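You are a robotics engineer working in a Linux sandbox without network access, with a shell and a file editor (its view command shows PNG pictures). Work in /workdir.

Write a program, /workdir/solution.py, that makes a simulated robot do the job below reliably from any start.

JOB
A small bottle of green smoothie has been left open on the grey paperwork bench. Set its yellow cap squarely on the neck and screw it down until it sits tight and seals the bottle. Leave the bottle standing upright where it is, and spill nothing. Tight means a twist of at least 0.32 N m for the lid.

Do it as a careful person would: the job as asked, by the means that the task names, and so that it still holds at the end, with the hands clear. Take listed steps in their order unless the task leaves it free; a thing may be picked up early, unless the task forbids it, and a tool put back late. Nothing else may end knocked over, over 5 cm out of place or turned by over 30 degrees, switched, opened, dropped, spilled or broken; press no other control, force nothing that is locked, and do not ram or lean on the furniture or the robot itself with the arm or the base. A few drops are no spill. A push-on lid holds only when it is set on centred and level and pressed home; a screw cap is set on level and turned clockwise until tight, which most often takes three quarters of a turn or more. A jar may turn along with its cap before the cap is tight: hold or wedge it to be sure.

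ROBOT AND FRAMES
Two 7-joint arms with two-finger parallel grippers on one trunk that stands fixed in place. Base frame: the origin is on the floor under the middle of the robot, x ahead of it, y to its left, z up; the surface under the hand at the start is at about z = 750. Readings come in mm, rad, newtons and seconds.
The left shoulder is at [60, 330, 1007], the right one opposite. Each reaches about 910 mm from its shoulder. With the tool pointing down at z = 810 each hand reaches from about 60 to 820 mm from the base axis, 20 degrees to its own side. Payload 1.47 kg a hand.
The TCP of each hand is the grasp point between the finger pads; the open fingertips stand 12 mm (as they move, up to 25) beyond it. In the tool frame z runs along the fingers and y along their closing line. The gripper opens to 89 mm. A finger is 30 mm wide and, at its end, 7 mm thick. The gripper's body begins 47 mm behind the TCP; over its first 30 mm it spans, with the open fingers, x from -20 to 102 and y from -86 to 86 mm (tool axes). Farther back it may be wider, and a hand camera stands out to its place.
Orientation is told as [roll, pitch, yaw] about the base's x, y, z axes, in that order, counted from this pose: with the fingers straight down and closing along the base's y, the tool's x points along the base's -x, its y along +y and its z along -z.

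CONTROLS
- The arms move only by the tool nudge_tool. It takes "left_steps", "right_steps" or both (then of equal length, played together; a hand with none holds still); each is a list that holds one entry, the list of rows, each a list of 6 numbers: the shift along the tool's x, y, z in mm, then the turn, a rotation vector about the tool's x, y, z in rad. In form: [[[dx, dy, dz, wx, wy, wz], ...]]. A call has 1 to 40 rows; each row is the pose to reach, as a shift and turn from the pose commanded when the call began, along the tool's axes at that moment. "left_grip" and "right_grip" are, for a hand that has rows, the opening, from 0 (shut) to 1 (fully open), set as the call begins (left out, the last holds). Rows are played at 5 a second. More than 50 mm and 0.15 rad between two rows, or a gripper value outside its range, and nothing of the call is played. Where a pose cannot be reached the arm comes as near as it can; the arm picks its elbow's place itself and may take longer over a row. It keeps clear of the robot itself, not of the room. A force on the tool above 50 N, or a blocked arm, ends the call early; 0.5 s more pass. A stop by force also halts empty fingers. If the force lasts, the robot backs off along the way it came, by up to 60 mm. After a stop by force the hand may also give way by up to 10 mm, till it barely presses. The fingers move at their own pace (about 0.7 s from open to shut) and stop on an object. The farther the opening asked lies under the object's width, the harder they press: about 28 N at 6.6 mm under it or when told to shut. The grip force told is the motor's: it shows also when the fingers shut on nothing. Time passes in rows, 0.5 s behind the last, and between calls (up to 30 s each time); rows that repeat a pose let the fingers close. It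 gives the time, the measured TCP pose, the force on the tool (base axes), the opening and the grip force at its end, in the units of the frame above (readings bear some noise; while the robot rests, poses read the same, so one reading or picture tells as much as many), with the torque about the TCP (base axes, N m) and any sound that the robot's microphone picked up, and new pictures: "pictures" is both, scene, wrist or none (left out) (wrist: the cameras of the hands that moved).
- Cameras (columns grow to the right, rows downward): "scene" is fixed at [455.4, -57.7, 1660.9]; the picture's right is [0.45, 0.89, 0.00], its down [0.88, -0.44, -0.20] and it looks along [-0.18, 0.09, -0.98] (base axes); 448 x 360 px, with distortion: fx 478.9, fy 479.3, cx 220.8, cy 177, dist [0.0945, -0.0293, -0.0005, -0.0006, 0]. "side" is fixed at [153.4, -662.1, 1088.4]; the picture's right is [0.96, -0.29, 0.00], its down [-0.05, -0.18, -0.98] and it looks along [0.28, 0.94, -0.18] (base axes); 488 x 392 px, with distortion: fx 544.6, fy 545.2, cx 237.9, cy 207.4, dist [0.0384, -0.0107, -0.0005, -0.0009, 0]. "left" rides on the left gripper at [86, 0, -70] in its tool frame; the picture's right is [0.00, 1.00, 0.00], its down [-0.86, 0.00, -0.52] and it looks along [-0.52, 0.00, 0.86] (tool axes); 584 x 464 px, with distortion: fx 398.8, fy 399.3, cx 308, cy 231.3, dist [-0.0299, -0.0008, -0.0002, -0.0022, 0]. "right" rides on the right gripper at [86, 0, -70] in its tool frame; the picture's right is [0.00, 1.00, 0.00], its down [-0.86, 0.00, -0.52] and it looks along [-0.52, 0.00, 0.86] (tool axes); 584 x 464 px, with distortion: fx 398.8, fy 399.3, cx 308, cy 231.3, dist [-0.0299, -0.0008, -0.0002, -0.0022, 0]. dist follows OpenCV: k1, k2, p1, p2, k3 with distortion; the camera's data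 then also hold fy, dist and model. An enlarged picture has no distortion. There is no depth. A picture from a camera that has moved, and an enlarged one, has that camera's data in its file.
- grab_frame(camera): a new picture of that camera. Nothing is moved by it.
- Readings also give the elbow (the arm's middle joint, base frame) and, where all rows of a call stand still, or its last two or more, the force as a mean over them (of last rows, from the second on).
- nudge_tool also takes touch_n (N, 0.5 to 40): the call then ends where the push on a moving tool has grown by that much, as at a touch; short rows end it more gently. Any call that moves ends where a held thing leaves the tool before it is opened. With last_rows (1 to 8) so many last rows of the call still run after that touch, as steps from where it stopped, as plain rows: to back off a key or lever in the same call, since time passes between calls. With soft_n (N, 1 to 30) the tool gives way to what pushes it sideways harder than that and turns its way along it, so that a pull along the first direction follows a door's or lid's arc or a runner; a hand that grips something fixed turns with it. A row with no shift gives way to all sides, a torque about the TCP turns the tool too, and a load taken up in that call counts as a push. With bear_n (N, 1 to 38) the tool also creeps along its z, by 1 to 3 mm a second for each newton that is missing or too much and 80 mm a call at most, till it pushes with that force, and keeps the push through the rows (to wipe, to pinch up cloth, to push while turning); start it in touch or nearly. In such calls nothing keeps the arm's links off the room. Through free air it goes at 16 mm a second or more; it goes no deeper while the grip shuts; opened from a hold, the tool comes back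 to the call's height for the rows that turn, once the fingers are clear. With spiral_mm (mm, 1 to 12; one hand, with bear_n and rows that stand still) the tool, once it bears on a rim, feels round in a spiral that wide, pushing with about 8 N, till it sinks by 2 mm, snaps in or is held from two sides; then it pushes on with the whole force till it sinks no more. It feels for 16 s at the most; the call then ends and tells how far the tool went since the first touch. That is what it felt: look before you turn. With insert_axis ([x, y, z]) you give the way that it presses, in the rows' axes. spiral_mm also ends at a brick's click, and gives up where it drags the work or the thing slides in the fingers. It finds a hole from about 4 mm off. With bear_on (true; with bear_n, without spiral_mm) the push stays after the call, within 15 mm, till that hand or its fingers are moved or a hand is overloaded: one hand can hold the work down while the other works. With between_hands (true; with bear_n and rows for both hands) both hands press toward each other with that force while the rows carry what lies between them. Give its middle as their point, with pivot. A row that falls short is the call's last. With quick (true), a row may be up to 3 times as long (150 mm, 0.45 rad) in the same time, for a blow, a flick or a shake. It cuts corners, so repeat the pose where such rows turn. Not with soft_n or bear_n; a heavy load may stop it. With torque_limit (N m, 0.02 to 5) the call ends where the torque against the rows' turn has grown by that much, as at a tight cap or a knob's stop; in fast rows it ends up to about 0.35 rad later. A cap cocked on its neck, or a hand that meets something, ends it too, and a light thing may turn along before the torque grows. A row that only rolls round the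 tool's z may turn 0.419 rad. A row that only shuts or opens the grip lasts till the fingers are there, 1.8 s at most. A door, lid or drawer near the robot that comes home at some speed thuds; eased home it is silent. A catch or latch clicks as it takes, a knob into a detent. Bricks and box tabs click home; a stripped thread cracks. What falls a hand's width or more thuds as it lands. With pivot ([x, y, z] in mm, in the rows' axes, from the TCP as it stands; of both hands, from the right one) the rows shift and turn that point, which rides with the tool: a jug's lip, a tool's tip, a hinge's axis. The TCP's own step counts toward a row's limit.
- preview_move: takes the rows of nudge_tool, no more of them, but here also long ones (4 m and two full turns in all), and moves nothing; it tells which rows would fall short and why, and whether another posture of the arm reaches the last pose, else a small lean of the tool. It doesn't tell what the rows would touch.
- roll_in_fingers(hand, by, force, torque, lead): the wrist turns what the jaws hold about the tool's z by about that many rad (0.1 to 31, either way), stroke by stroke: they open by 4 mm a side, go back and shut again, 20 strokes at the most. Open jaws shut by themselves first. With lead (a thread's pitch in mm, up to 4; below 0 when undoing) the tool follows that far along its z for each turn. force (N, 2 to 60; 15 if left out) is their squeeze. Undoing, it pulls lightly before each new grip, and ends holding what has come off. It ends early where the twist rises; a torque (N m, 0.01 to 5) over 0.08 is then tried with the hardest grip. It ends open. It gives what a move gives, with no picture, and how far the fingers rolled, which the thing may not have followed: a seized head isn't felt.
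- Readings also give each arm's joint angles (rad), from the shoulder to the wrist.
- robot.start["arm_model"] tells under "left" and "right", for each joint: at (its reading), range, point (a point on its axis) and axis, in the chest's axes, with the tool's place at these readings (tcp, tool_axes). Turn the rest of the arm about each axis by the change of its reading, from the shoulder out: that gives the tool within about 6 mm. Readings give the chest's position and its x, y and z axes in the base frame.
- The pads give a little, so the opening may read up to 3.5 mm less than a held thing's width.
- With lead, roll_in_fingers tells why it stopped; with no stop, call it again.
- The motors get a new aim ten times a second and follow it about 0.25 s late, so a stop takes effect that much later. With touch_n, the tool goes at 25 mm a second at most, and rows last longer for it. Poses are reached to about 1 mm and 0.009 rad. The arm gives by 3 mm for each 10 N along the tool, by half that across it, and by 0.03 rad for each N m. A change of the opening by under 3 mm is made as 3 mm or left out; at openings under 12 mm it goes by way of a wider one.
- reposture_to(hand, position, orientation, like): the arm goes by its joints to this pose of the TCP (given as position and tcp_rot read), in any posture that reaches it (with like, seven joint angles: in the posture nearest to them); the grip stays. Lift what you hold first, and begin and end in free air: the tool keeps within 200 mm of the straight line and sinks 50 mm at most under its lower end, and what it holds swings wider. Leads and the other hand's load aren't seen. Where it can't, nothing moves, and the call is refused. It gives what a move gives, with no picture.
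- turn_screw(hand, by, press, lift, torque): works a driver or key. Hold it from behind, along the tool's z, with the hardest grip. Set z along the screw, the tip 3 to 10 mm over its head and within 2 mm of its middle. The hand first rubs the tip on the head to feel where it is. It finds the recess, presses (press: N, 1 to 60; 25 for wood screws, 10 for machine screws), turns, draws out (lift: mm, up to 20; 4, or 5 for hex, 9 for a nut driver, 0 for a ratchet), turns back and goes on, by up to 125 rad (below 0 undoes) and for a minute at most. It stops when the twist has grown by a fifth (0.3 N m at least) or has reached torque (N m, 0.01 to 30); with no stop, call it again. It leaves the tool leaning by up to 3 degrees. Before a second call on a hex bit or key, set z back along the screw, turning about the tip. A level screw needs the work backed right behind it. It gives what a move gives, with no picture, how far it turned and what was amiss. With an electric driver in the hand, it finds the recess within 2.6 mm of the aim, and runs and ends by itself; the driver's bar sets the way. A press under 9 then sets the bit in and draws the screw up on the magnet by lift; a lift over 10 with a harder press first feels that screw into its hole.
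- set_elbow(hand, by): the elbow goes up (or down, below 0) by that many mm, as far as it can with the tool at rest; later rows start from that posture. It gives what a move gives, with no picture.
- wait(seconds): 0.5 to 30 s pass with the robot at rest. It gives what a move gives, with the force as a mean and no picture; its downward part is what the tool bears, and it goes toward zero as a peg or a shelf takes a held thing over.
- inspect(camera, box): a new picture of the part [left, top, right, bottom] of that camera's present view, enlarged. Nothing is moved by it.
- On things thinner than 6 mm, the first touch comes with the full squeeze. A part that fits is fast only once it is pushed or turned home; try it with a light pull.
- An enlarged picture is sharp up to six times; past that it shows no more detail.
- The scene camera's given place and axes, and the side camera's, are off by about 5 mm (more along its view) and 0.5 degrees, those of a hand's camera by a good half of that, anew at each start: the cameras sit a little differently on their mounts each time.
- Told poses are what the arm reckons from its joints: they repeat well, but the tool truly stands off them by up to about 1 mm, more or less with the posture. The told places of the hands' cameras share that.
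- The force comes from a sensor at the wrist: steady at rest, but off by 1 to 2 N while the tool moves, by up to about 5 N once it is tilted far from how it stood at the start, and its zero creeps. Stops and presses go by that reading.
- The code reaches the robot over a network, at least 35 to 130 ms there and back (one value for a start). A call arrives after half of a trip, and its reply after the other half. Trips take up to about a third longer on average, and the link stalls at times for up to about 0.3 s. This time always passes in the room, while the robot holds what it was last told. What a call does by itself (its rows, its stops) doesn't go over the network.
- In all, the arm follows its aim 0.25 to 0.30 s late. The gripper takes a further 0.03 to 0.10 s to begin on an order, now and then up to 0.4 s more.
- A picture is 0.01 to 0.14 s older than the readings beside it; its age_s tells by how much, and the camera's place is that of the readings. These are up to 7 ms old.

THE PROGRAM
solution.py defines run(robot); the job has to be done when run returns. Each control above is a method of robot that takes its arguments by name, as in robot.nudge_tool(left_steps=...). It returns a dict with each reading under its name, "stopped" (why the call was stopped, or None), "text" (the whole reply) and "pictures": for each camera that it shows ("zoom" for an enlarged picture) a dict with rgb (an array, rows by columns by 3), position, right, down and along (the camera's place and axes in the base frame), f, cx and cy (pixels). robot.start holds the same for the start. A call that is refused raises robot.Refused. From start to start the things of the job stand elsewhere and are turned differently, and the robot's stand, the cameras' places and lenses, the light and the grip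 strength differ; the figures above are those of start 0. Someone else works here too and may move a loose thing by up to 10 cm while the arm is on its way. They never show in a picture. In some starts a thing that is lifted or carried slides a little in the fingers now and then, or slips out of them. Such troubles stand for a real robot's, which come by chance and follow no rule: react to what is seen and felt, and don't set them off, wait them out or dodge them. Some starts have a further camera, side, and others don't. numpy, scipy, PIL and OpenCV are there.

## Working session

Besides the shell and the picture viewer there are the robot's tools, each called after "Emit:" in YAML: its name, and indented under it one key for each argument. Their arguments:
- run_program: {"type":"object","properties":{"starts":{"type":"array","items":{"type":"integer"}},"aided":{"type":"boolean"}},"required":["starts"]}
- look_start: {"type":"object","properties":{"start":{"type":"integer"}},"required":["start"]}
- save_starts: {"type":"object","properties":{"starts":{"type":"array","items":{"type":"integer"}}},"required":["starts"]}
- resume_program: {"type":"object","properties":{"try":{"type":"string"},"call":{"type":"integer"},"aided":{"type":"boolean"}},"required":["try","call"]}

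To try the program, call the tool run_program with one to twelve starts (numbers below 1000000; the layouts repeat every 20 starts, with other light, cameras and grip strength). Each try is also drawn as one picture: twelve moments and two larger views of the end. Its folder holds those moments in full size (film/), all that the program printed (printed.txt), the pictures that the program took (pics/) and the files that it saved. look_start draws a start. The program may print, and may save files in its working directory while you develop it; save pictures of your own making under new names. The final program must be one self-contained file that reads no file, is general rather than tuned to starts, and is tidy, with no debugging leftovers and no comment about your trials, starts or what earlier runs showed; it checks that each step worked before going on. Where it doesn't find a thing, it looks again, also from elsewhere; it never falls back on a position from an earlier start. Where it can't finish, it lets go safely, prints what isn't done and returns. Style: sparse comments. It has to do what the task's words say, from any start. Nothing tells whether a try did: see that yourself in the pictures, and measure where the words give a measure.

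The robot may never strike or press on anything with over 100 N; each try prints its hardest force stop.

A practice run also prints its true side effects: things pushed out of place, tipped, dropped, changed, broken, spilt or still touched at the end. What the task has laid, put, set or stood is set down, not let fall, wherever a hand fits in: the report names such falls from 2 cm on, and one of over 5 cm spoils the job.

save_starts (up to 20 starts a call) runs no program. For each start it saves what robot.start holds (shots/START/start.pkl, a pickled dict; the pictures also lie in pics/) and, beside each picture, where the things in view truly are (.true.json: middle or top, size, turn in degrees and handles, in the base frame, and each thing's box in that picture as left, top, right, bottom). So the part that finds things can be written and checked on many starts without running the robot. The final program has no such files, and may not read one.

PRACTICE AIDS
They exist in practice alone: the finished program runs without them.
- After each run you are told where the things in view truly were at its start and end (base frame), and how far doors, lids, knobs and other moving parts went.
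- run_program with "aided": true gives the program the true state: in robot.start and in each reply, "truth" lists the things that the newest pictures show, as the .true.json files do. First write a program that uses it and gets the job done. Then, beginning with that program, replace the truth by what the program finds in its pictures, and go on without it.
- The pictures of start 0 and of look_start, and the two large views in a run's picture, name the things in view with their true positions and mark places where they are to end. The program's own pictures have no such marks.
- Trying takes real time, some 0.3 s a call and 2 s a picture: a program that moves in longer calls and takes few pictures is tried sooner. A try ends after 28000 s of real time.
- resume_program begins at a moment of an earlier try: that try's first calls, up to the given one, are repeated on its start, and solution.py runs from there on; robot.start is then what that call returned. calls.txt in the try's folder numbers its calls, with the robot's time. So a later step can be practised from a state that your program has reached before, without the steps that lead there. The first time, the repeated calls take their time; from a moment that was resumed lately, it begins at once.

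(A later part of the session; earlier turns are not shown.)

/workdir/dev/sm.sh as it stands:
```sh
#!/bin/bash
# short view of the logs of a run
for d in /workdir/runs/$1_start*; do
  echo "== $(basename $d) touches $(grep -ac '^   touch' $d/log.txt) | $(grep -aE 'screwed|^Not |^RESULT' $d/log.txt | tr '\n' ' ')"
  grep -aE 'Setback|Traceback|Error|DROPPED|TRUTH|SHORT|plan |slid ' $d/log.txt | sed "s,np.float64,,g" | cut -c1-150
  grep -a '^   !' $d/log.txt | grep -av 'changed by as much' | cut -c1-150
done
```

Emit:
run_program:
  starts: [5,13,16,14,19,9]
  aided: true

```text
start 5: the program ran to its end; ended at 219 s after 158 calls; force stops 0; side effects: none; picture: runs/023_start5/film.png
truly, at the start (base frame, mm): smoothie bottle middle [493.0, -16.0, 824.0], turned 124.0 degrees; lid middle [490.0, -110.0, 757.0], turned 180.0 degrees
truly, at the end (base frame, mm): smoothie bottle middle [494.0, -16.0, 824.0], turned 125.0 degrees; lid middle [494.0, -16.0, 894.0], turned 32.0 degrees; training certificate middle [675.0, 180.0, 750.0], its own corners [[574.0, 259.0, 751.0], [567.0, 111.0, 750.0], [776.0, 101.0, 750.0], [784.0, 248.0, 750.0]], 100% lying open; set of contract pages middle [675.0, 10.0, 752.0], turned -92.0 degrees; set of order forms middle [675.0, -160.0, 752.0], turned -88.0 degrees; printing calculator zero key middle [805.0, -15.0, 785.0], slid to -0.0 (shut 0.0, open 2.0); training certificate middle [675.0, 345.0, 750.0], its own corners [[569.0, 416.0, 750.0], [572.0, 268.0, 750.0], [782.0, 273.0, 750.0], [778.0, 421.0, 751.0]], 100% lying open; set of invoices middle [675.0, -330.0, 756.0], turned -90.0 degrees; set of invoices middle [675.0, -330.0, 752.0], turned -92.0 degrees; printing calculator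 one key middle [830.0, -15.0, 785.0], slid to -0.0 (shut 0.0, open 2.0); printing calculator power switch middle [809.0, -137.0, 787.0], turned to -12.0 degrees (shut -12.0, open 12.0); printing calculator two key middle [830.0, -40.0, 785.0], slid to -0.0 (shut 0.0, open 2.0); printing calculator four key middle [855.0, -15.0, 785.0], slid to -0.0 (shut 0.0, open 2.0); printing calculator five key middle [855.0, -40.0, 785.0], slid to -0.0 (shut 0.0, open 2.0); printing calculator six key middle [855.0, -65.0, 785.0], slid to -0.0 (shut 0.0, open 2.0); printing calculator eight key middle [880.0, -40.0, 785.0], slid to -0.0 (shut 0.0, open 2.0)
truly, parts that move: printing calculator zero key slides from 0 (shut) to 2 (open) mm: -0 at the start, -0 to -0 on the way, -0 at the end; label printer print key slides from 0 (shut) to 2 (open) mm: -0 at the start, -0 to -0 on the way, -0 at the end; printing calculator total key slides from 0 (shut) to 2 (open) mm: -0 at the start, -0 to -0 on the way, -0 at the end; printing calculator one key slides from 0 (shut) to 2 (open) mm: -0 at the start, -0 to -0 on the way, -0 at the end; printing calculator two key slides from 0 (shut) to 2 (open) mm: -0 at the start, -0 to -0 on the way, -0 at the end; printing calculator four key slides from 0 (shut) to 2 (open) mm: -0 at the start, -0 to -0 on the way, -0 at the end; printing calculator three key slides from 0 (shut) to 2 (open) mm: -0 at the start, -0 to -0 on the way, -0 at the end; printing calculator five key slides from 0 (shut) to 2 (open) mm: -0 at the start, -0 to -0 on the way, -0 at the end

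start 13: the program ran to its end; ended at 195 s after 159 calls; force stops 0; side effects: none; picture: runs/023_start13/film.png
truly, at the start (base frame, mm): smoothie bottle middle [299.0, 86.0, 824.0], turned 130.0 degrees; training certificate middle [575.0, 230.0, 750.0], its own corners [[474.0, 309.0, 751.0], [467.0, 161.0, 750.0], [676.0, 151.0, 750.0], [684.0, 299.0, 750.0]], 100% lying open; lid middle [390.0, -60.0, 757.0], turned 180.0 degrees; training certificate middle [575.0, 395.0, 750.0], its own corners [[469.0, 466.0, 750.0], [472.0, 318.0, 750.0], [682.0, 323.0, 750.0], [678.0, 471.0, 751.0]], 100% lying open; set of contract pages middle [575.0, 60.0, 752.0], turned -92.0 degrees; set of order forms middle [575.0, -110.0, 752.0], turned -88.0 degrees
truly, at the end (base frame, mm): smoothie bottle middle [300.0, 84.0, 824.0], turned 132.0 degrees; lid middle [300.0, 84.0, 894.0], turned 136.0 degrees; training certificate middle [575.0, 230.0, 750.0], its own corners [[474.0, 309.0, 751.0], [467.0, 161.0, 750.0], [676.0, 151.0, 750.0], [684.0, 299.0, 750.0]], 100% lying open; set of contract pages middle [575.0, 60.0, 752.0], turned -92.0 degrees; training certificate middle [575.0, 395.0, 750.0], its own corners [[469.0, 466.0, 750.0], [472.0, 318.0, 750.0], [682.0, 323.0, 750.0], [678.0, 471.0, 751.0]], 100% lying open; set of order forms middle [575.0, -110.0, 752.0], turned -88.0 degrees; printing calculator zero key middle [705.0, 35.0, 785.0], slid to -0.0 (shut 0.0, open 2.0); printing calculator total key middle [705.0, 10.0, 785.0], slid to -0.0 (shut 0.0, open 2.0)
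truly, parts that move: label printer print key slides from 0 (shut) to 2 (open) mm: -0 at the start, -0 to -0 on the way, -0 at the end; printing calculator zero key slides from 0 (shut) to 2 (open) mm: -0 at the start, -0 to -0 on the way, -0 at the end; printing calculator total key slides from 0 (shut) to 2 (open) mm: -0 at the start, -0 to -0 on the way, -0 at the end; printing calculator one key slides from 0 (shut) to 2 (open) mm: -0 at the start, -0 to -0 on the way, -0 at the end; printing calculator two key slides from 0 (shut) to 2 (open) mm: -0 at the start, -0 to -0 on the way, -0 at the end; printing calculator four key slides from 0 (shut) to 2 (open) mm: -0 at the start, -0 to -0 on the way, -0 at the end; printing calculator three key slides from 0 (shut) to 2 (open) mm: -0 at the start, -0 to -0 on the way, -0 at the end; printing calculator five key slides from 0 (shut) to 2 (open) mm: -0 at the start, -0 to -0 on the way, -0 at the end

start 16: the program ran to its end; ended at 428 s after 318 calls; force stops 0; side effects: none; picture: runs/023_start16/film.png
truly, at the start (base frame, mm): smoothie bottle middle [386.0, 184.0, 824.0], turned 46.0 degrees; lid middle [490.0, -10.0, 757.0], turned 180.0 degrees; set of order forms middle [675.0, -60.0, 752.0], turned -88.0 degrees; training certificate middle [675.0, 445.0, 750.0], its own corners [[569.0, 516.0, 750.0], [572.0, 368.0, 750.0], [782.0, 373.0, 750.0], [778.0, 521.0, 751.0]], 100% lying open; training certificate middle [675.0, 280.0, 750.0], its own corners [[574.0, 359.0, 751.0], [567.0, 211.0, 750.0], [776.0, 201.0, 750.0], [784.0, 348.0, 750.0]], 100% lying open
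truly, at the end (base frame, mm): smoothie bottle middle [381.0, 183.0, 824.0], turned 45.0 degrees; lid middle [381.0, 183.0, 894.0], turned -72.0 degrees; training certificate middle [675.0, 280.0, 750.0], its own corners [[574.0, 359.0, 751.0], [567.0, 211.0, 750.0], [776.0, 201.0, 750.0], [784.0, 348.0, 750.0]], 100% lying open; training certificate middle [675.0, 445.0, 750.0], its own corners [[569.0, 516.0, 750.0], [572.0, 368.0, 750.0], [782.0, 373.0, 750.0], [778.0, 521.0, 751.0]], 100% lying open; set of contract pages middle [675.0, 110.0, 752.0], turned -92.0 degrees; set of order forms middle [675.0, -60.0, 752.0], turned -88.0 degrees
truly, parts that move: printing calculator zero key slides from 0 (shut) to 2 (open) mm: -0 at the start, -0 to -0 on the way, -0 at the end; printing calculator total key slides from 0 (shut) to 2 (open) mm: -0 at the start, -0 to -0 on the way, -0 at the end; printing calculator three key slides from 0 (shut) to 2 (open) mm: -0 at the start, -0 to -0 on the way, -0 at the end; printing calculator two key slides from 0 (shut) to 2 (open) mm: -0 at the start, -0 to -0 on the way, -0 at the end; printing calculator one key slides from 0 (shut) to 2 (open) mm: -0 at the start, -0 to -0 on the way, -0 at the end; printing calculator four key slides from 0 (shut) to 2 (open) mm: -0 at the start, -0 to -0 on the way, -0 at the end; printing calculator power switch turns from -12 (shut) to 12 (open) degrees: -12 at the start, -12 to -12 on the way, -12 at the end; printing calculator plus key slides from 0 (shut) to 2 (open) mm: -0 at the start, -0 to -0 on the way, -0 at the end

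start 14: the program ran to its end; ended at 409 s after 309 calls; force stops 0; side effects: none; picture: runs/023_start14/film.png
truly, at the start (base frame, mm): smoothie bottle middle [381.0, 17.0, 824.0], turned -46.0 degrees; training certificate middle [575.0, 230.0, 750.0], its own corners [[474.0, 309.0, 751.0], [467.0, 161.0, 750.0], [676.0, 151.0, 750.0], [683.0, 299.0, 750.0]], 100% lying open; set of contract pages middle [575.0, 60.0, 752.0], turned -92.0 degrees; lid middle [390.0, -60.0, 757.0], turned -180.0 degrees; training certificate middle [575.0, 395.0, 750.0], its own corners [[468.0, 467.0, 750.0], [472.0, 319.0, 750.0], [682.0, 323.0, 750.0], [678.0, 471.0, 751.0]], 100% lying open; printing calculator zero key middle [705.0, 35.0, 785.0], slid to -0.0 (shut 0.0, open 2.0); label printer print key middle [783.0, 147.0, 838.0], slid to -0.0 (shut 0.0, open 2.0); printing calculator total key middle [705.0, 10.0, 785.0], slid to -0.0 (shut 0.0, open 2.0); printing calculator one key middle [730.0, 35.0, 785.0], slid to -0.0 (shut 0.0, open 2.0); printing calculator two key middle [730.0, 10.0, 785.0], slid to -0.0 (shut 0.0, open 2.0); set of order forms middle [575.0, -110.0, 752.0], turned -88.0 degrees; printing calculator four key middle [755.0, 35.0, 785.0], slid to -0.0 (shut 0.0, open 2.0); printing calculator three key middle [730.0, -15.0, 785.0], slid to -0.0 (shut 0.0, open 2.0); set of invoices middle [575.0, -280.0, 756.0], turned -90.0 degrees; set of invoices middle [575.0, -280.0, 752.0], turned -92.0 degrees; printing calculator five key middle [755.0, 10.0, 785.0], slid to -0.0 (shut 0.0, open 2.0)
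truly, at the end (base frame, mm): smoothie bottle middle [389.0, 13.0, 824.0], turned -38.0 degrees; lid middle [389.0, 13.0, 894.0], turned -73.0 degrees; set of contract pages middle [575.0, 60.0, 752.0], turned -92.0 degrees; training certificate middle [575.0, 230.0, 750.0], its own corners [[474.0, 309.0, 751.0], [467.0, 161.0, 750.0], [676.0, 151.0, 750.0], [683.0, 299.0, 750.0]], 100% lying open; set of order forms middle [575.0, -110.0, 752.0], turned -88.0 degrees; printing calculator zero key middle [705.0, 35.0, 785.0], slid to -0.0 (shut 0.0, open 2.0); printing calculator total key middle [705.0, 10.0, 785.0], slid to -0.0 (shut 0.0, open 2.0); printing calculator one key middle [730.0, 35.0, 785.0], slid to -0.0 (shut 0.0, open 2.0); set of invoices middle [575.0, -280.0, 756.0], turned -90.0 degrees; printing calculator two key middle [730.0, 10.0, 785.0], slid to -0.0 (shut 0.0, open 2.0); set of invoices middle [575.0, -280.0, 752.0], turned -92.0 degrees; label printer print key middle [783.0, 147.0, 838.0], slid to -0.0 (shut 0.0, open 2.0); printing calculator three key middle [730.0, -15.0, 785.0], slid to -0.0 (shut 0.0, open 2.0); training certificate middle [575.0, 395.0, 750.0], its own corners [[468.0, 467.0, 750.0], [472.0, 319.0, 750.0], [682.0, 323.0, 750.0], [678.0, 471.0, 751.0]], 100% lying open; printing calculator four key middle [755.0, 35.0, 785.0], slid to -0.0 (shut 0.0, open 2.0); printing calculator plus key middle [730.0, -40.0, 785.0], slid to -0.0 (shut 0.0, open 2.0)
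truly, parts that move: printing calculator zero key slides from 0 (shut) to 2 (open) mm: -0 at the start, -0 to -0 on the way, -0 at the end; label printer print key slides from 0 (shut) to 2 (open) mm: -0 at the start, -0 to -0 on the way, -0 at the end; printing calculator total key slides from 0 (shut) to 2 (open) mm: -0 at the start, -0 to -0 on the way, -0 at the end; printing calculator one key slides from 0 (shut) to 2 (open) mm: -0 at the start, -0 to -0 on the way, -0 at the end; printing calculator two key slides from 0 (shut) to 2 (open) mm: -0 at the start, -0 to -0 on the way, -0 at the end; printing calculator four key slides from 0 (shut) to 2 (open) mm: -0 at the start, -0 to -0 on the way, -0 at the end; printing calculator three key slides from 0 (shut) to 2 (open) mm: -0 at the start, -0 to -0 on the way, -0 at the end; printing calculator five key slides from 0 (shut) to 2 (open) mm: -0 at the start, -0 to -0 on the way, -0 at the end

start 19: the program ran to its end; ended at 252 s after 182 calls; force stops 0; side effects: none; picture: runs/023_start19/film.png
truly, at the start (base frame, mm): smoothie bottle middle [341.0, 61.0, 824.0], turned 101.0 degrees; lid middle [440.0, -110.0, 757.0], turned 180.0 degrees; training certificate middle [625.0, 180.0, 750.0], its own corners [[524.0, 259.0, 751.0], [517.0, 111.0, 750.0], [726.0, 101.0, 750.0], [734.0, 248.0, 750.0]], 100% lying open; training certificate middle [625.0, 345.0, 750.0], its own corners [[519.0, 416.0, 750.0], [522.0, 268.0, 750.0], [732.0, 273.0, 750.0], [728.0, 421.0, 751.0]], 100% lying open; set of contract pages middle [625.0, 10.0, 752.0], turned -92.0 degrees; set of order forms middle [625.0, -160.0, 752.0], turned -88.0 degrees
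truly, at the end (base frame, mm): smoothie bottle middle [342.0, 60.0, 824.0], turned 101.0 degrees; lid middle [342.0, 60.0, 894.0], turned 50.0 degrees; training certificate middle [625.0, 180.0, 750.0], its own corners [[524.0, 259.0, 751.0], [517.0, 111.0, 750.0], [726.0, 101.0, 750.0], [734.0, 248.0, 750.0]], 100% lying open; set of contract pages middle [625.0, 10.0, 752.0], turned -92.0 degrees; training certificate middle [625.0, 345.0, 750.0], its own corners [[519.0, 416.0, 750.0], [522.0, 268.0, 750.0], [732.0, 273.0, 750.0], [728.0, 421.0, 751.0]], 100% lying open; set of order forms middle [625.0, -160.0, 752.0], turned -88.0 degrees
truly, parts that move: printing calculator zero key slides from 0 (shut) to 2 (open) mm: -0 at the start, -0 to -0 on the way, -0 at the end; printing calculator total key slides from 0 (shut) to 2 (open) mm: -0 at the start, -0 to -0 on the way, -0 at the end; label printer print key slides from 0 (shut) to 2 (open) mm: -0 at the start, -0 to -0 on the way, -0 at the end; printing calculator one key slides from 0 (shut) to 2 (open) mm: -0 at the start, -0 to -0 on the way, -0 at the end; printing calculator two key slides from 0 (shut) to 2 (open) mm: -0 at the start, -0 to -0 on the way, -0 at the end

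start 9: the program ran to its end; ended at 183 s after 142 calls; force stops 0; side effects: none; picture: runs/023_start9/film.png
truly, at the start (base frame, mm): smoothie bottle middle [491.0, 79.0, 824.0], turned 137.0 degrees; lid middle [490.0, -60.0, 757.0], turned 180.0 degrees
truly, at the end (base frame, mm): smoothie bottle middle [492.0, 78.0, 824.0], turned 136.0 degrees; lid middle [492.0, 78.0, 894.0], turned 32.0 degrees; training certificate middle [675.0, 230.0, 750.0], its own corners [[574.0, 309.0, 751.0], [567.0, 161.0, 750.0], [776.0, 151.0, 750.0], [784.0, 298.0, 750.0]], 100% lying open; set of contract pages middle [675.0, 60.0, 752.0], turned -92.0 degrees; set of order forms middle [675.0, -110.0, 752.0], turned -88.0 degrees; training certificate middle [675.0, 395.0, 750.0], its own corners [[569.0, 466.0, 750.0], [572.0, 318.0, 750.0], [782.0, 323.0, 750.0], [778.0, 471.0, 751.0]], 100% lying open; set of invoices middle [675.0, -280.0, 756.0], turned -90.0 degrees; set of invoices middle [675.0, -280.0, 752.0], turned -92.0 degrees
truly, parts that move: label printer print key slides from 0 (shut) to 2 (open) mm: -0 at the start, -0 to -0 on the way, -0 at the end; printing calculator zero key slides from 0 (shut) to 2 (open) mm: -0 at the start, -0 to -0 on the way, -0 at the end; printing calculator total key slides from 0 (shut) to 2 (open) mm: -0 at the start, -0 to -0 on the way, -0 at the end; printing calculator one key slides from 0 (shut) to 2 (open) mm: -0 at the start, -0 to -0 on the way, -0 at the end; printing calculator two key slides from 0 (shut) to 2 (open) mm: -0 at the start, -0 to -0 on the way, -0 at the end; printing calculator four key slides from 0 (shut) to 2 (open) mm: -0 at the start, -0 to -0 on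 the way, -0 at the end; printing calculator three key slides from 0 (shut) to 2 (open) mm: -0 at the start, -0 to -0 on the way, -0 at the end; printing calculator five key slides from 0 (shut) to 2 (open) mm: -0 at the start, -0 to -0 on the way, -0 at the end
```

```bash
cd /workdir; dev/sm.sh 023
```

```text
== 023_start13 touches 1 | RESULT True 0.59 
   plan spin 0.0 lean 0.00 room 22 gap 171
DROPPED 13 -150 50 [256.5  59.9 959.4]
TRUTH {'smooth': ([300.0, 85.0, 824.0], 0), 'lid': ([242.0, 56.0, 757.0], 0)} 43
Setback: the cap slipped out of the fingers.
   plan spin -4.9 lean 0.35 room 16 gap 64
   plan spin -4.9 lean 0.35 room 16 gap 64
   plan spin 0.0 lean 0.00 room 22 gap 265
   ! 38 nudge_tool None ['heard: thud']
== 023_start14 touches 3 | RESULT True 0.5599999999999999 
   plan spin 0.0 lean 0.35 room 22 gap 77
   plan spin 0.0 lean 0.35 room 22 gap 77
   SHORT 43 [ 389.52 -233.55  960.  ] [ 389.  -174.8  959.1] [-0.1  0.3  0. ] ['stopped in row 4 (right hand): the held thing left the tool; the comma
Setback: the right hand did not get there (stopped in row 4 (right hand): the held thing left the tool; the commanded pose is now the measured one).
   plan spin 0.0 lean 0.00 room 22 gap 192
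Setback: the cap slipped out of the fingers.
   plan spin 0.0 lean 0.00 room 22 gap 270
DROPPED 14 -60 49 [410.2 -26.5 960.8]
TRUTH {'smooth': ([386.0, 14.0, 824.0], 0), 'lid': ([491.0, -4.0, 761.0], 0)} 162
Setback: the cap slipped out of the fingers.
   plan spin 1.9 lean 0.35 room 22 gap 108
   plan spin -0.5 lean 0.00 room 22 gap 108
Setback: the cap is no longer where it was.
   plan spin 2.4 lean 0.35 room 22 gap 107
   plan spin -0.1 lean 0.00 room 22 gap 107
   plan spin 0.0 lean 0.00 room 22 gap 250
   ! 43 nudge_tool stopped in row 4 (right hand): the held thing left the tool; the commanded  ['heard: thud']
   ! 120 nudge_tool stopped in row 1 (right hand): the held thing left the tool; the commanded  []
   ! 157 nudge_tool None ['heard: thud']
== 023_start16 touches 3 | RESULT True 0.57 
   plan spin 0.0 lean 0.00 room 22 gap 221
DROPPED 16 90 55 [384.7 239.2 960.3]
TRUTH {'smooth': ([385.0, 184.0, 824.0], 0), 'lid': ([412.0, 216.0, 770.0], 90)} 43
Setback: the cap slipped out of the fingers.
   plan None of 0 gap 43
   slid [  0 -45   0] [-0.2  0.   0.3]
   plan None of 2 gap 75
   slid [  0 -45   0] [0.2 1.  0.3]
   plan None of 2 gap 77
   slid [  0 -45   0] [-0.7  0.7  0.6]
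   plan spin -1.6 lean 0.00 room 6 gap 86
   plan spin 0.0 lean 0.00 room 22 gap 286
Setback: the cap slipped out of the fingers.
   plan spin 0.0 lean 0.00 room 22 gap 275
   plan spin 0.0 lean 0.00 room 22 gap 271
   slid [ -0. 135.  -0.] [-0.6  0.6  1.1]
   ! 200 nudge_tool stopped in row 6 (right hand): the held thing left the tool; the commanded  []
== 023_start19 touches 1 | RESULT True 0.5800000000000001 
   plan spin 0.0 lean 0.00 room 22 gap 197
DROPPED 19 180 50 [292.9  59.6 959.5]
TRUTH {'smooth': ([341.0, 61.0, 824.0], 0), 'lid': ([286.0, 12.0, 757.0], 180)} 43
Setback: the cap slipped out of the fingers.
   plan spin -4.9 lean 0.35 room 22 gap 73
   plan spin -4.8 lean 0.35 room 22 gap 73
   plan spin 0.0 lean 0.00 room 22 gap 269
   ! 38 nudge_tool None ['heard: thud']
== 023_start5 touches 1 | RESULT True 0.58 
   plan spin 0.5 lean 0.00 room 14 gap 95
DROPPED 5 40 45 [528.2  12.5 960.2]
TRUTH {'smooth': ([494.0, -17.0, 824.0], 0), 'lid': ([596.0, -38.0, 761.0], 180)} 44
Setback: the cap slipped out of the fingers.
   plan spin -1.5 lean 0.00 room 14 gap 108
   plan spin 0.0 lean 0.00 room 22 gap 253
== 023_start9 touches 4 | RESULT True 0.57 
   plan spin 0.0 lean 0.00 room 22 gap 138
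DROPPED 9 20 45 [532.7  94.8 960.7]
TRUTH {'smooth': ([491.0, 78.0, 824.0], 0), 'lid': ([646.0, -16.0, 761.0], 11)} 43
Setback: the cap slipped out of the fingers.
   plan spin 0.0 lean 0.00 room 22 gap 182
Setback: the cap sits badly in the fingers.
   plan spin 0.0 lean 0.00 room 22 gap 253
   ! 38 nudge_tool None ['heard: thud']
```

```bash
cd /workdir; cat runs/023_start14/log.txt | cut -c1-200 | head -120
```

```text
   bottle [383.71  18.34 796.  ] ['0.50', '0.50', '0.69', '0.52', '0.64']
      collar [384.24  19.53 885.2 ] 1.00 guess [380.71   7.84 874.  ] score 0.96
      collar [382.27  13.94 879.54] 1.00 guess [379.74   7.53 875.5 ] score 0.88
      collar [381.49  12.2  878.86] 1.00 guess [380.77  10.94 877.  ] score 0.88
      collar [381.32  12.55 878.87] 1.00 guess [379.99  10.7  877.  ] score 0.88
      collar [381.16  12.5  878.99] 0.98 guess [381.32  12.55 878.5 ] score 1.04
      collar [382.25   9.36 877.74] 0.94 guess [381.16   6.5  875.5 ] score 1.03
   held 53.7 27.8 [-0.5 -1.5  2.4]
      collar [384.43  14.57 884.55] 0.89 guess [385.25  15.36 880.  ] score 0.84
      collar [378.43  15.02 881.2 ] 0.93 guess [377.75  15.36 875.5 ] score 0.79
      collar [382.23  20.52 880.76] 1.00 guess [382.25  21.36 875.5 ] score 0.92
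   calibration [382.35  16.45   3.36   1.36  -0.84] misfit [-0.48  0.03 -0.    0.21 -0.43  0.    0.27  0.4   0.  ]
      loose [389.52 -60.07 752.96] [-0. -0. -1.] 1.00 2
   plan spin 0.0 lean 0.35 room 22 gap 77
   plan spin 0.0 lean 0.35 room 22 gap 77
      take 170 [389.51 -60.96 756.1 ] [-0.  0. -1.] 1.00
      take 70 [389.63 -60.32 755.97] [-0.  0. -1.] 0.74
      take 20 [389.71 -60.27 756.21] [-0.  0. -1.] 0.69
      way up: fits 1.00 0.69 contrast -0.15
   gripped [390.2 -62.  781.8] 40.5 27.4 [0.2 0.  0.5]
   ! 43 nudge_tool stopped in row 4 (right hand): the held thing left the tool; the commanded  ['heard: thud']
   SHORT 43 [ 389.52 -233.55  960.  ] [ 389.  -174.8  959.1] [-0.1  0.3  0. ] ['stopped in row 4 (right hand): the held thing left the tool; the commanded pose is now the measured one']
Setback: the right hand did not get there (stopped in row 4 (right hand): the held thing left the tool; the commanded pose is now the measured one).
   bottle [376.91  23.24 796.  ] ['0.48', '0.48']
      collar [385.68  18.59 884.73] 0.94 guess [382.91   8.24 875.5 ] score 0.96
      collar [383.64  12.86 879.56] 1.00 guess [381.18   6.59 875.5 ] score 0.87
      collar [383.12  11.38 878.84] 1.00 guess [382.14   9.86 877.  ] score 0.85
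      collar [382.81  11.32 878.85] 1.00 guess [381.62   9.88 877.  ] score 0.86
      collar [382.77  11.7  879.09] 0.96 guess [382.81  11.32 878.5 ] score 1.06
      collar [383.66   8.43 877.78] 0.94 guess [382.77   7.2  877.  ] score 1.04
   held 53.1 27.7 [-0.7 -1.5  2.4]
      collar [383.73  15.79 882.14] 0.94 guess [383.66  15.93 878.5 ] score 0.90
      loose [ 365.97 -175.93  758.9 ] [-0. -0.  1.] 1.00 2
   plan spin 0.0 lean 0.00 room 22 gap 192
      take 170 [ 366.32 -175.79  758.91] [-0. -0.  1.] 0.98
      take 70 [ 366.68 -175.57  758.96] [ 0. -0.  1.] 0.89
      take 20 [ 366.8  -175.47  758.27] [ 0. -0.  1.] 0.76
      way up: fits 0.76 1.00 contrast 0.36
   gripped [ 366.1 -176.6  777.5] 40.5 28.6 [-0.1  0.4  0. ]
      held [-0.09 -0.   19.8 ] [-0.  0.  1.] seen [ 0.16 -0.   20.62] 0.80
      held [-0.09 -0.   19.8 ] [-0.  0.  1.] seen [ 0.47 -0.   20.08] 0.78
   ! 94 nudge_tool stopped in row 21 (right hand): the force on the tool changed by as much as []
      held [-0.09 -0.   19.8 ] [-0.  0.  1.] seen [ 0.41 -0.   20.42] 0.79
      take 50 [ 389.26 -235.31  756.35] [ 0.  0. -1.] 1.00
      take 20 [ 389.11 -235.05  756.77] [ 0.  0. -1.] 0.99
      way up: fits 0.77 0.99 contrast 0.46
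   gripped [ 389.6 -229.7  782.5] 40.5 28.2 [-0.1  0.1  0.2]
      held [ 9.72 -0.   23.43] [ 0.57 -0.    0.82] seen [10.74 -0.   23.96] 0.90
   ! 107 nudge_tool stopped in row 15 (right hand): the force on the tool changed by as much as []
      held [ 9.72 -0.   23.43] [ 0.57 -0.    0.82] seen [10.8  -0.   24.04] 0.89
      take 50 [ 381.24 -237.44  769.57] [-0.  1.  0.] 1.00
      take 20 [ 381.14 -237.2   769.74] [-0.01  1.    0.  ] 1.00
   gripped [ 380.8 -225.8  785.7] 39.9 28.0 [0.  0.4 0.1]
      held [-0.22  0.   19.62] [ 0.82 -0.   -0.57] seen [ 0.89 -0.    5.1 ] 0.21
   ! 120 nudge_tool stopped in row 1 (right hand): the held thing left the tool; the commanded  []
Setback: the cap slipped out of the fingers.
   bottle [378.74  26.32 796.  ] ['0.39', '0.39']
      collar [387.03  17.77 884.92] 1.00 guess [383.24   5.32 874.  ] score 0.98
      collar [385.65  12.51 879.91] 1.00 guess [384.03   8.77 877.  ] score 0.89
      collar [384.82  10.38 879.15] 1.00 guess [384.15   8.01 877.  ] score 0.86
      collar [384.27  10.38 878.87] 1.00 guess [383.32   8.88 877.  ] score 0.87
      collar [384.22  10.54 879.02] 0.94 guess [384.27  10.38 878.5 ] score 1.03
      collar [385.28   7.44 877.71] 0.90 guess [385.72   9.04 878.5 ] score 0.99
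   held 53.1 27.8 [-0.6 -1.7  2.4]
      collar [385.63  13.35 879.45] 1.00 guess [385.28  13.44 875.5 ] score 0.87
      loose [ 389.37 -254.61  754.07] [ 0. -0. -1.] 1.00 2
   plan spin 0.0 lean 0.00 room 22 gap 270
      take 170 [ 389.09 -254.38  754.37] [ 0. -0. -1.] 1.00
      take 70 [ 389.37 -254.02  755.34] [-0. -0. -1.] 0.81
      take 20 [ 389.12 -254.19  755.76] [-0. -0. -1.] 0.76
      way up: fits 1.00 0.76 contrast -0.22
   gripped [ 389.  -256.2  777.1] 39.9 27.9 [0.1 0.2 0.1]
   ! 157 nudge_tool None ['heard: thud']
DROPPED 14 -60 49 [410.2 -26.5 960.8]
TRUTH {'smooth': ([386.0, 14.0, 824.0], 0), 'lid': ([491.0, -4.0, 761.0], 0)} 162
Setback: the cap slipped out of the fingers.
      collar [385.78  13.45 879.35] 1.00 guess [385.66  13.75 875.5 ] score 0.94
      loose [491.14  -7.55 746.41] [-0.   -0.18 -0.98] 1.00 10
   plan spin 1.9 lean 0.35 room 22 gap 108
   plan spin -0.5 lean 0.00 room 22 gap 108
      take 170 [490.19  -2.48 758.49] [-0.   -0.18 -0.98] 0.87
Setback: the cap is no longer where it was.
   bottle [379.84  23.87 796.  ] ['0.43', '0.43']
      collar [389.43  17.16 885.38] 1.00 guess [385.84   4.37 874.  ] score 0.98
      collar [387.21  10.86 879.46] 1.00 guess [386.43   8.16 877.  ] score 0.89
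      collar [386.29   9.5  879.03] 1.00 guess [385.71   7.86 877.  ] score 0.87
      collar [386.42   9.44 878.94] 1.00 guess [383.29   2.   875.5 ] score 0.86
      collar [386.51   9.75 879.15] 0.96 guess [386.42   9.44 878.5 ] score 1.01
      collar [387.47   6.75 877.87] 1.00 guess [386.51   3.75 875.5 ] score 1.03
   held 53.1 26.8 [-0.5 -1.7  2.6]
      collar [387.9   13.29 882.76] 0.93 guess [387.47  14.25 881.5 ] score 0.87
      loose [492.5   -6.83 749.36] [-0.31  0.14  0.94] 1.00 10
   plan spin 2.4 lean 0.35 room 22 gap 107
   plan spin -0.1 lean 0.00 room 22 gap 107
      take 170 [493.12  -7.2  750.2 ] [-0.31  0.14  0.94] 0.92
      take 70 [490.61  -3.06 761.29] [-0.01 -0.02  1.  ] 0.99
      take 20 [490.74  -3.56 761.03] [-0.01 -0.02  1.  ] 0.99
      way up: fits 0.99 0.73 contrast -0.03
   gripped [491.3  -3.4 781.6] 40.5 28.1 [-0.4  0.2  0.4]
      held [-0.27 -0.   25.53] [-0.  0. -1.] seen [-0.27 -0.   25.53] 0.83
      held [-0.27 -0.   25.53] [-0.  0. -1.] seen [-0.26  0.   25.28] 0.86
   ! 229 nudge_tool stopped in row 22 (right hand): the force on the tool changed by as much as []
      held [-0.27 -0.   25.53] [-0.  0. -1.] seen [-0.05 -0.   25.38] 0.86
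   bottle [382.32  22.8  796.  ] ['0.41', '0.41']
      collar [390.68  15.15 884.58] 1.00 guess [388.32   6.3  877.  ] score 1.04
      collar [389.28  10.48 879.74] 1.00 guess [389.18  10.65 878.5 ] score 0.87
      collar [388.77   8.83 879.07] 1.00 guess [389.28  10.48 878.5 ] score 0.86
      collar [388.28   8.13 878.71] 1.00 guess [387.27   5.83 878.5 ] score 0.86
      collar [388.16   8.45 878.96] 0.92 guess [388.28   8.13 878.5 ] score 1.04
      collar [388.48   5.9  877.53] 0.96 guess [388.16   5.45 877.  ] score 1.07
   held 52.8 27.4 [-0.6 -1.8  2.6]
      collar [388.94  11.67 879.79] 1.00 guess [388.48  11.9  875.5 ] score 0.85
      loose [ 389.79 -236.71  756.81] [0. 0. 1.] 1.00 2
   plan spin 0.0 lean 0.00 room 22 gap 250
      take 170 [ 389.7  -236.31  757.47] [0. 0. 1.] 1.00
      take 70 [ 389.2  -236.35  757.66] [-0.  0.  1.] 1.00
      take 20 [ 389.39 -236.96  757.11] [-0. -0.  1.] 1.00
      way up: fits 1.00 0.71 contrast -0.24
   gripped [ 389.8 -237.3  778. ] 39.9 27.9 [0.  0.3 0.3]
      held [ 0.29 -0.   20.3 ] [ 0.  0. -1.] seen [ 0.24 -0.   20.8 ] 0.78
```

```bash
cd /workdir; sed -n 25,50p runs/023_start14/calls.txt | cut -c1-260; echo; sed -n 108,124p runs/023_start14/calls.txt | cut -c1-260
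```

```text
25 25.7 s nudge_tool
26 25.9 s preview_move
27 27.5 s nudge_tool
28 30.2 s nudge_tool
29 32.6 s nudge_tool
30 35.7 s nudge_tool
31 35.9 s preview_move
32 39.9 s nudge_tool
33 40.0 s grab_frame
34 44.6 s nudge_tool
35 44.7 s grab_frame
36 47.6 s nudge_tool
37 47.8 s grab_frame
38 50.0 s nudge_tool
39 51.4 s nudge_tool
40 53.3 s nudge_tool
41 54.5 s nudge_tool
42 55.6 s nudge_tool
43 56.8 s nudge_tool
44 58.7 s nudge_tool
45 59.5 s nudge_tool
46 59.6 s grab_frame
47 62.4 s nudge_tool
48 62.5 s grab_frame
49 64.4 s nudge_tool
50 64.5 s grab_frame

108 141.1 s grab_frame
109 142.8 s nudge_tool
110 144.0 s nudge_tool
111 148.5 s nudge_tool
112 148.6 s grab_frame
113 150.7 s nudge_tool
114 150.8 s grab_frame
115 152.4 s nudge_tool
116 154.1 s nudge_tool
117 155.1 s nudge_tool
118 158.2 s nudge_tool
119 158.3 s grab_frame
120 159.2 s nudge_tool
121 160.9 s nudge_tool
122 162.7 s nudge_tool
123 164.8 s nudge_tool
124 166.5 s nudge_tool
```

```bash
cd /workdir; grep -av collar runs/023_start16/log.txt | cut -c1-170 | sed -n 12,90p; echo ======; grep -av collar runs/023_start9/log.txt | cut -c1-170 | sed -n 10,60p
```

```text
TRUTH {'smooth': ([385.0, 184.0, 824.0], 0), 'lid': ([412.0, 216.0, 770.0], 90)} 43
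Setback: the cap slipped out of the fingers.
      loose [267.51 -24.42 757.7 ] [0. 0. 1.] 0.00 10
      loose [325.04 428.84 544.27] [-0.33 -0.94  0.  ] 0.70 10
      loose [272.48 100.94 757.7 ] [0. 0. 1.] 0.00 10
      loose [412.15 216.31 766.61] [0.97 0.25 0.  ] 0.88 10
   plan None of 0 gap 43
   bottle [378.17 180.13 796.  ] ['0.54', '0.54']
   held 54.0 25.0 [0.2 0.6 0.2]
   slid [  0 -45   0] [-0.2  0.   0.3]
      loose [274.79  98.05 757.7 ] [0. 0. 1.] 0.00 10
      loose [411.84 208.49 767.21] [-0.97 -0.26  0.  ] 1.00 10
   plan None of 2 gap 75
   bottle [375.02 135.4  796.  ] ['0.51', '0.51']
   held 54.0 25.9 [0.4 0.7 0.4]
   slid [  0 -45   0] [0.2 1.  0.3]
      loose [272.9   94.89 757.7 ] [0. 0. 1.] 0.00 10
      loose [420.3  161.24 767.04] [-0.91 -0.42  0.  ] 1.00 10
   plan None of 2 gap 77
   bottle [376.09  95.04 796.  ] ['0.48']
   held 54.0 25.2 [-0.2  0.4  0.5]
   slid [  0 -45   0] [-0.7  0.7  0.6]
      loose [267.49  66.4  757.7 ] [0. 0. 1.] 0.00 10
      loose [445.52 107.29 771.51] [-0.88 -0.48  0.  ] 1.00 10
   plan spin -1.6 lean 0.00 room 6 gap 86
      take 170 [444.89 107.67 770.85] [-0.88 -0.47  0.  ] 1.00
      take 70 [444.97 107.52 770.19] [-0.88 -0.47  0.  ] 1.00
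      take 20 [444.73 107.51 769.94] [-0.88 -0.47  0.  ] 1.00
   gripped [444.6 107.5 789.5] 40.5 26.1 [-0.1  0.   0.4]
      held [ 0.81 -0.    8.63] [-0.95 -0.   -0.31] seen [ 0.81 -0.    8.63] 0.66
      held [ 0.81 -0.    8.63] [-0.95 -0.   -0.31] seen [0.54 0.   9.35] 0.49
   ! 158 nudge_tool stopped in row 14 (right hand): the force on the tool changed by as much as []
      held [ 0.81 -0.    8.63] [-0.95 -0.   -0.31] seen [ 1.46 -0.    8.61] 0.66
   bottle [374.76  50.23 796.  ] ['0.46', '0.46']
   held 54.0 24.9 [-0.1  0.3  0.4]
      loose [ 490.34 -214.57  759.39] [0. 0. 1.] 1.00 2
   plan spin 0.0 lean 0.00 room 22 gap 286
      take 170 [ 490.22 -214.38  759.15] [0. 0. 1.] 1.00
      take 70 [ 490.04 -214.32  758.95] [-0. -0.  1.] 0.84
      take 20 [ 490.16 -214.46  758.5 ] [-0. -0.  1.] 0.73
      way up: fits 0.73 1.00 contrast 0.40
   gripped [ 490.  -213.   777.4] 40.0 26.1 [-0.1  0.2  0.2]
      held [-0.12  0.   19.7 ] [ 0. -0.  1.] seen [-0.38 -0.   20.78] 0.79
      held [-0.12  0.   19.7 ] [ 0. -0.  1.] seen [-0.83 -0.   21.13] 0.78
   ! 200 nudge_tool stopped in row 6 (right hand): the held thing left the tool; the commanded  []
Setback: the cap slipped out of the fingers.
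      loose [ 490.33 -203.32  759.14] [0. 0. 1.] 1.00 2
   plan spin 0.0 lean 0.00 room 22 gap 275
      take 170 [ 490.41 -203.45  759.29] [0. 0. 1.] 1.00
      take 70 [ 489.95 -203.18  758.92] [-0.  0.  1.] 0.86
      take 20 [ 490.21 -203.34  758.57] [-0. -0.  1.] 0.73
      way up: fits 0.74 1.00 contrast 0.39
   gripped [ 490.5 -202.1  777.3] 39.5 26.4 [0.1 0.2 0.4]
      held [ 0.03 -0.   19.6 ] [-0.  0.  1.] seen [-0.68 -0.   20.54] 0.77
      held [ 0.03 -0.   19.6 ] [-0.  0.  1.] seen [-0.25 -0.   20.75] 0.77
   ! 225 nudge_tool stopped in row 22 (right hand): the force on the tool changed by as much as []
      held [ 0.03 -0.   19.6 ] [-0.  0.  1.] seen [-0.23 -0.   20.44] 0.76
      take 50 [ 489.25 -200.68  756.67] [ 0. -0. -1.] 1.00
      take 20 [ 489.32 -200.35  757.11] [ 0. -0. -1.] 0.97
      way up: fits 0.78 0.97 contrast 0.47
   gripped [ 489.9 -194.7  782.3] 39.5 25.7 [0.  0.  0.3]
      held [ 6.24  0.   27.89] [0.57 0.   0.82] seen [ 6.24  0.   27.89] 0.73
   ! 238 nudge_tool stopped in row 15 (right hand): the force on the tool changed by as much as []
      held [ 6.24  0.   27.89] [0.57 0.   0.82] seen [ 7.29  0.   27.28] 0.71
      take 50 [ 481.42 -201.58  769.97] [0.02 1.   0.  ] 1.00
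      take 20 [ 481.78 -201.45  769.79] [0.02 1.   0.  ] 1.00
   gripped [ 482.  -190.   785.5] 40.5 26.6 [-0.2  0.1  0.1]
      held [-0.17 -0.   19.44] [ 0.81  0.   -0.58] seen [-0.62 -0.   18.73] 0.84
   ! 251 nudge_tool stopped in row 18 (right hand): the force on the tool changed by as much as []
      held [-0.17 -0.   19.44] [ 0.81  0.   -0.58] seen [-0.12 -0.   18.31] 0.86
      loose [ 491.29 -197.74  757.12] [0. 0. 1.] 1.00 2
   plan spin 0.0 lean 0.00 room 22 gap 271
      take 170 [ 491.39 -196.96  757.99] [0. 0. 1.] 1.00
      take 70 [ 491.53 -196.8   757.73] [-0. -0.  1.] 1.00
      take 20 [ 491.35 -196.86  757.44] [-0. -0.  1.] 1.00
      way up: fits 1.00 0.70 contrast -0.21
   gripped [ 491.2 -196.6  778. ] 40.0 25.7 [0.1 0.3 0.4]
      held [-0.44  0.   20.3 ] [ 0.01  0.   -1.  ] seen [-0.56 -0.   21.11] 0.81
      held [-0.44  0.   20.3 ] [ 0.01  0.   -1.  ] seen [-0.7  -0.   20.32] 0.80
======
   gripped [489.  -58.4 778.4] 40.4 27.7 [ 0.4 -0.1  0.1]
   ! 38 nudge_tool None ['heard: thud']
DROPPED 9 20 45 [532.7  94.8 960.7]
TRUTH {'smooth': ([491.0, 78.0, 824.0], 0), 'lid': ([646.0, -16.0, 761.0], 11)} 43
Setback: the cap slipped out of the fingers.
      loose [646.1  -14.71 760.1 ] [-0.1  -0.26  0.96] 0.99 10
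   plan spin 0.0 lean 0.00 room 22 gap 182
      take 170 [644.69 -12.73 756.76] [-0.1  -0.26  0.96] 1.00
      take 70 [644.9  -14.38 761.17] [-0.03 -0.21  0.98] 0.99
      take 20 [644.97 -14.73 761.36] [-0.03 -0.21  0.98] 0.97
      way up: fits 0.97 0.76 contrast -0.22
   gripped [645.  -14.1 781.9] 40.4 27.6 [0.5 0.1 0.3]
      held [ 0.59  0.   20.55] [ 0.21  0.   -0.98] seen [ 0.38  0.   20.84] 0.78
      held [ 0.59  0.   20.55] [ 0.21  0.   -0.98] seen [ 0.18  0.   20.58] 0.81
Setback: the cap sits badly in the fingers.
      held [ 0.59  0.   20.55] [ 0.21  0.   -0.98] seen [ 1.03 -0.   20.58] 0.79
      held [ 0.59  0.   20.55] [ 0.21  0.   -0.98] seen [ 1.05  0.   20.38] 0.81
   ! 72 nudge_tool stopped in row 21 (right hand): the force on the tool changed by as much as []
      held [ 0.59  0.   20.55] [ 0.21  0.   -0.98] seen [ 0.89  0.   19.12] 0.80
      loose [ 488.12 -171.89  753.06] [-0.  0. -1.] 1.00 2
   plan spin 0.0 lean 0.00 room 22 gap 253
      take 170 [ 488.3  -171.76  754.3 ] [ 0.  0. -1.] 0.98
      take 70 [ 488.85 -171.21  755.92] [ 0. -0. -1.] 0.79
      take 20 [ 488.79 -171.15  756.21] [ 0. -0. -1.] 0.73
      way up: fits 1.00 0.72 contrast -0.25
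   gripped [ 488.6 -172.9  777.4] 40.0 27.5 [0.9 0.1 0. ]
      held [ 0.37  0.   19.7 ] [ 0. -0. -1.] seen [ 1.22  0.   19.84] 0.77
      held [ 0.37  0.   19.7 ] [ 0. -0. -1.] seen [ 1.22  0.   19.68] 0.80
      held [ 0.37  0.   19.7 ] [ 0. -0. -1.] seen [ 1.17  0.   19.69] 0.70
   ! 102 nudge_tool stopped in row 5 (right hand): the force on the tool changed by as much as  []
   touch 905.8 [490.7  80.5 925.5] [ 0.7 -0.3  0.9] [0.01 0.1  0.  ]
   ! 104 nudge_tool stopped in row 4 (right hand): the force on the tool changed by as much as  []
   touch 906.1 [489.6  81.6 925.8] [ 0.4 -0.4  0.6] [0.05 0.09 0.  ]
   ! 106 nudge_tool stopped in row 4 (right hand): the force on the tool changed by as much as  []
   touch 906.1 [489.9  80.1 925.8] [ 0.4 -0.1  0.8] [0.  0.1 0. ]
   ! 108 nudge_tool stopped in row 8 (right hand): the force on the tool changed by as much as  []
   touch 897.5 [490.5  78.9 917.2] [0.7 0.1 0.9] [-0.03  0.13 -0.01]
      held [ 0.37  0.   19.7 ] [ 0. -0. -1.] seen [ 1.42  0.   19.73] 0.74
      on neck: both [490.53  80.34 897.05] 0.99 alone [490.74  80.4  896.9 ] [0. 0. 1.] 0.93
   on neck [490.53  80.34 897.05] [0. 0. 1.] 0.99 [490.28  80.82 883.  ]
   twist 4.50 1.55 [490.6  79.5 913.2] [-0.1 -2.6  7. ] 0.400
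   twist 4.58 1.62 [490.4  79.8 912.9] [ 1.3 -2.   5.4] 0.490
   twist 4.66 1.69 [490.6  79.7 912.9] [-0.4 -2.3  5.9] 0.570
      on neck: both [490.46  79.17 894.8 ] 1.00 alone [490.71  77.61 896.53] [ 0. -0.  1.] 0.73
   end [490.46  79.17 894.8 ] [0. 0. 1.] 1.00 [490.28  80.82 883.  ]
RESULT True 0.57
```

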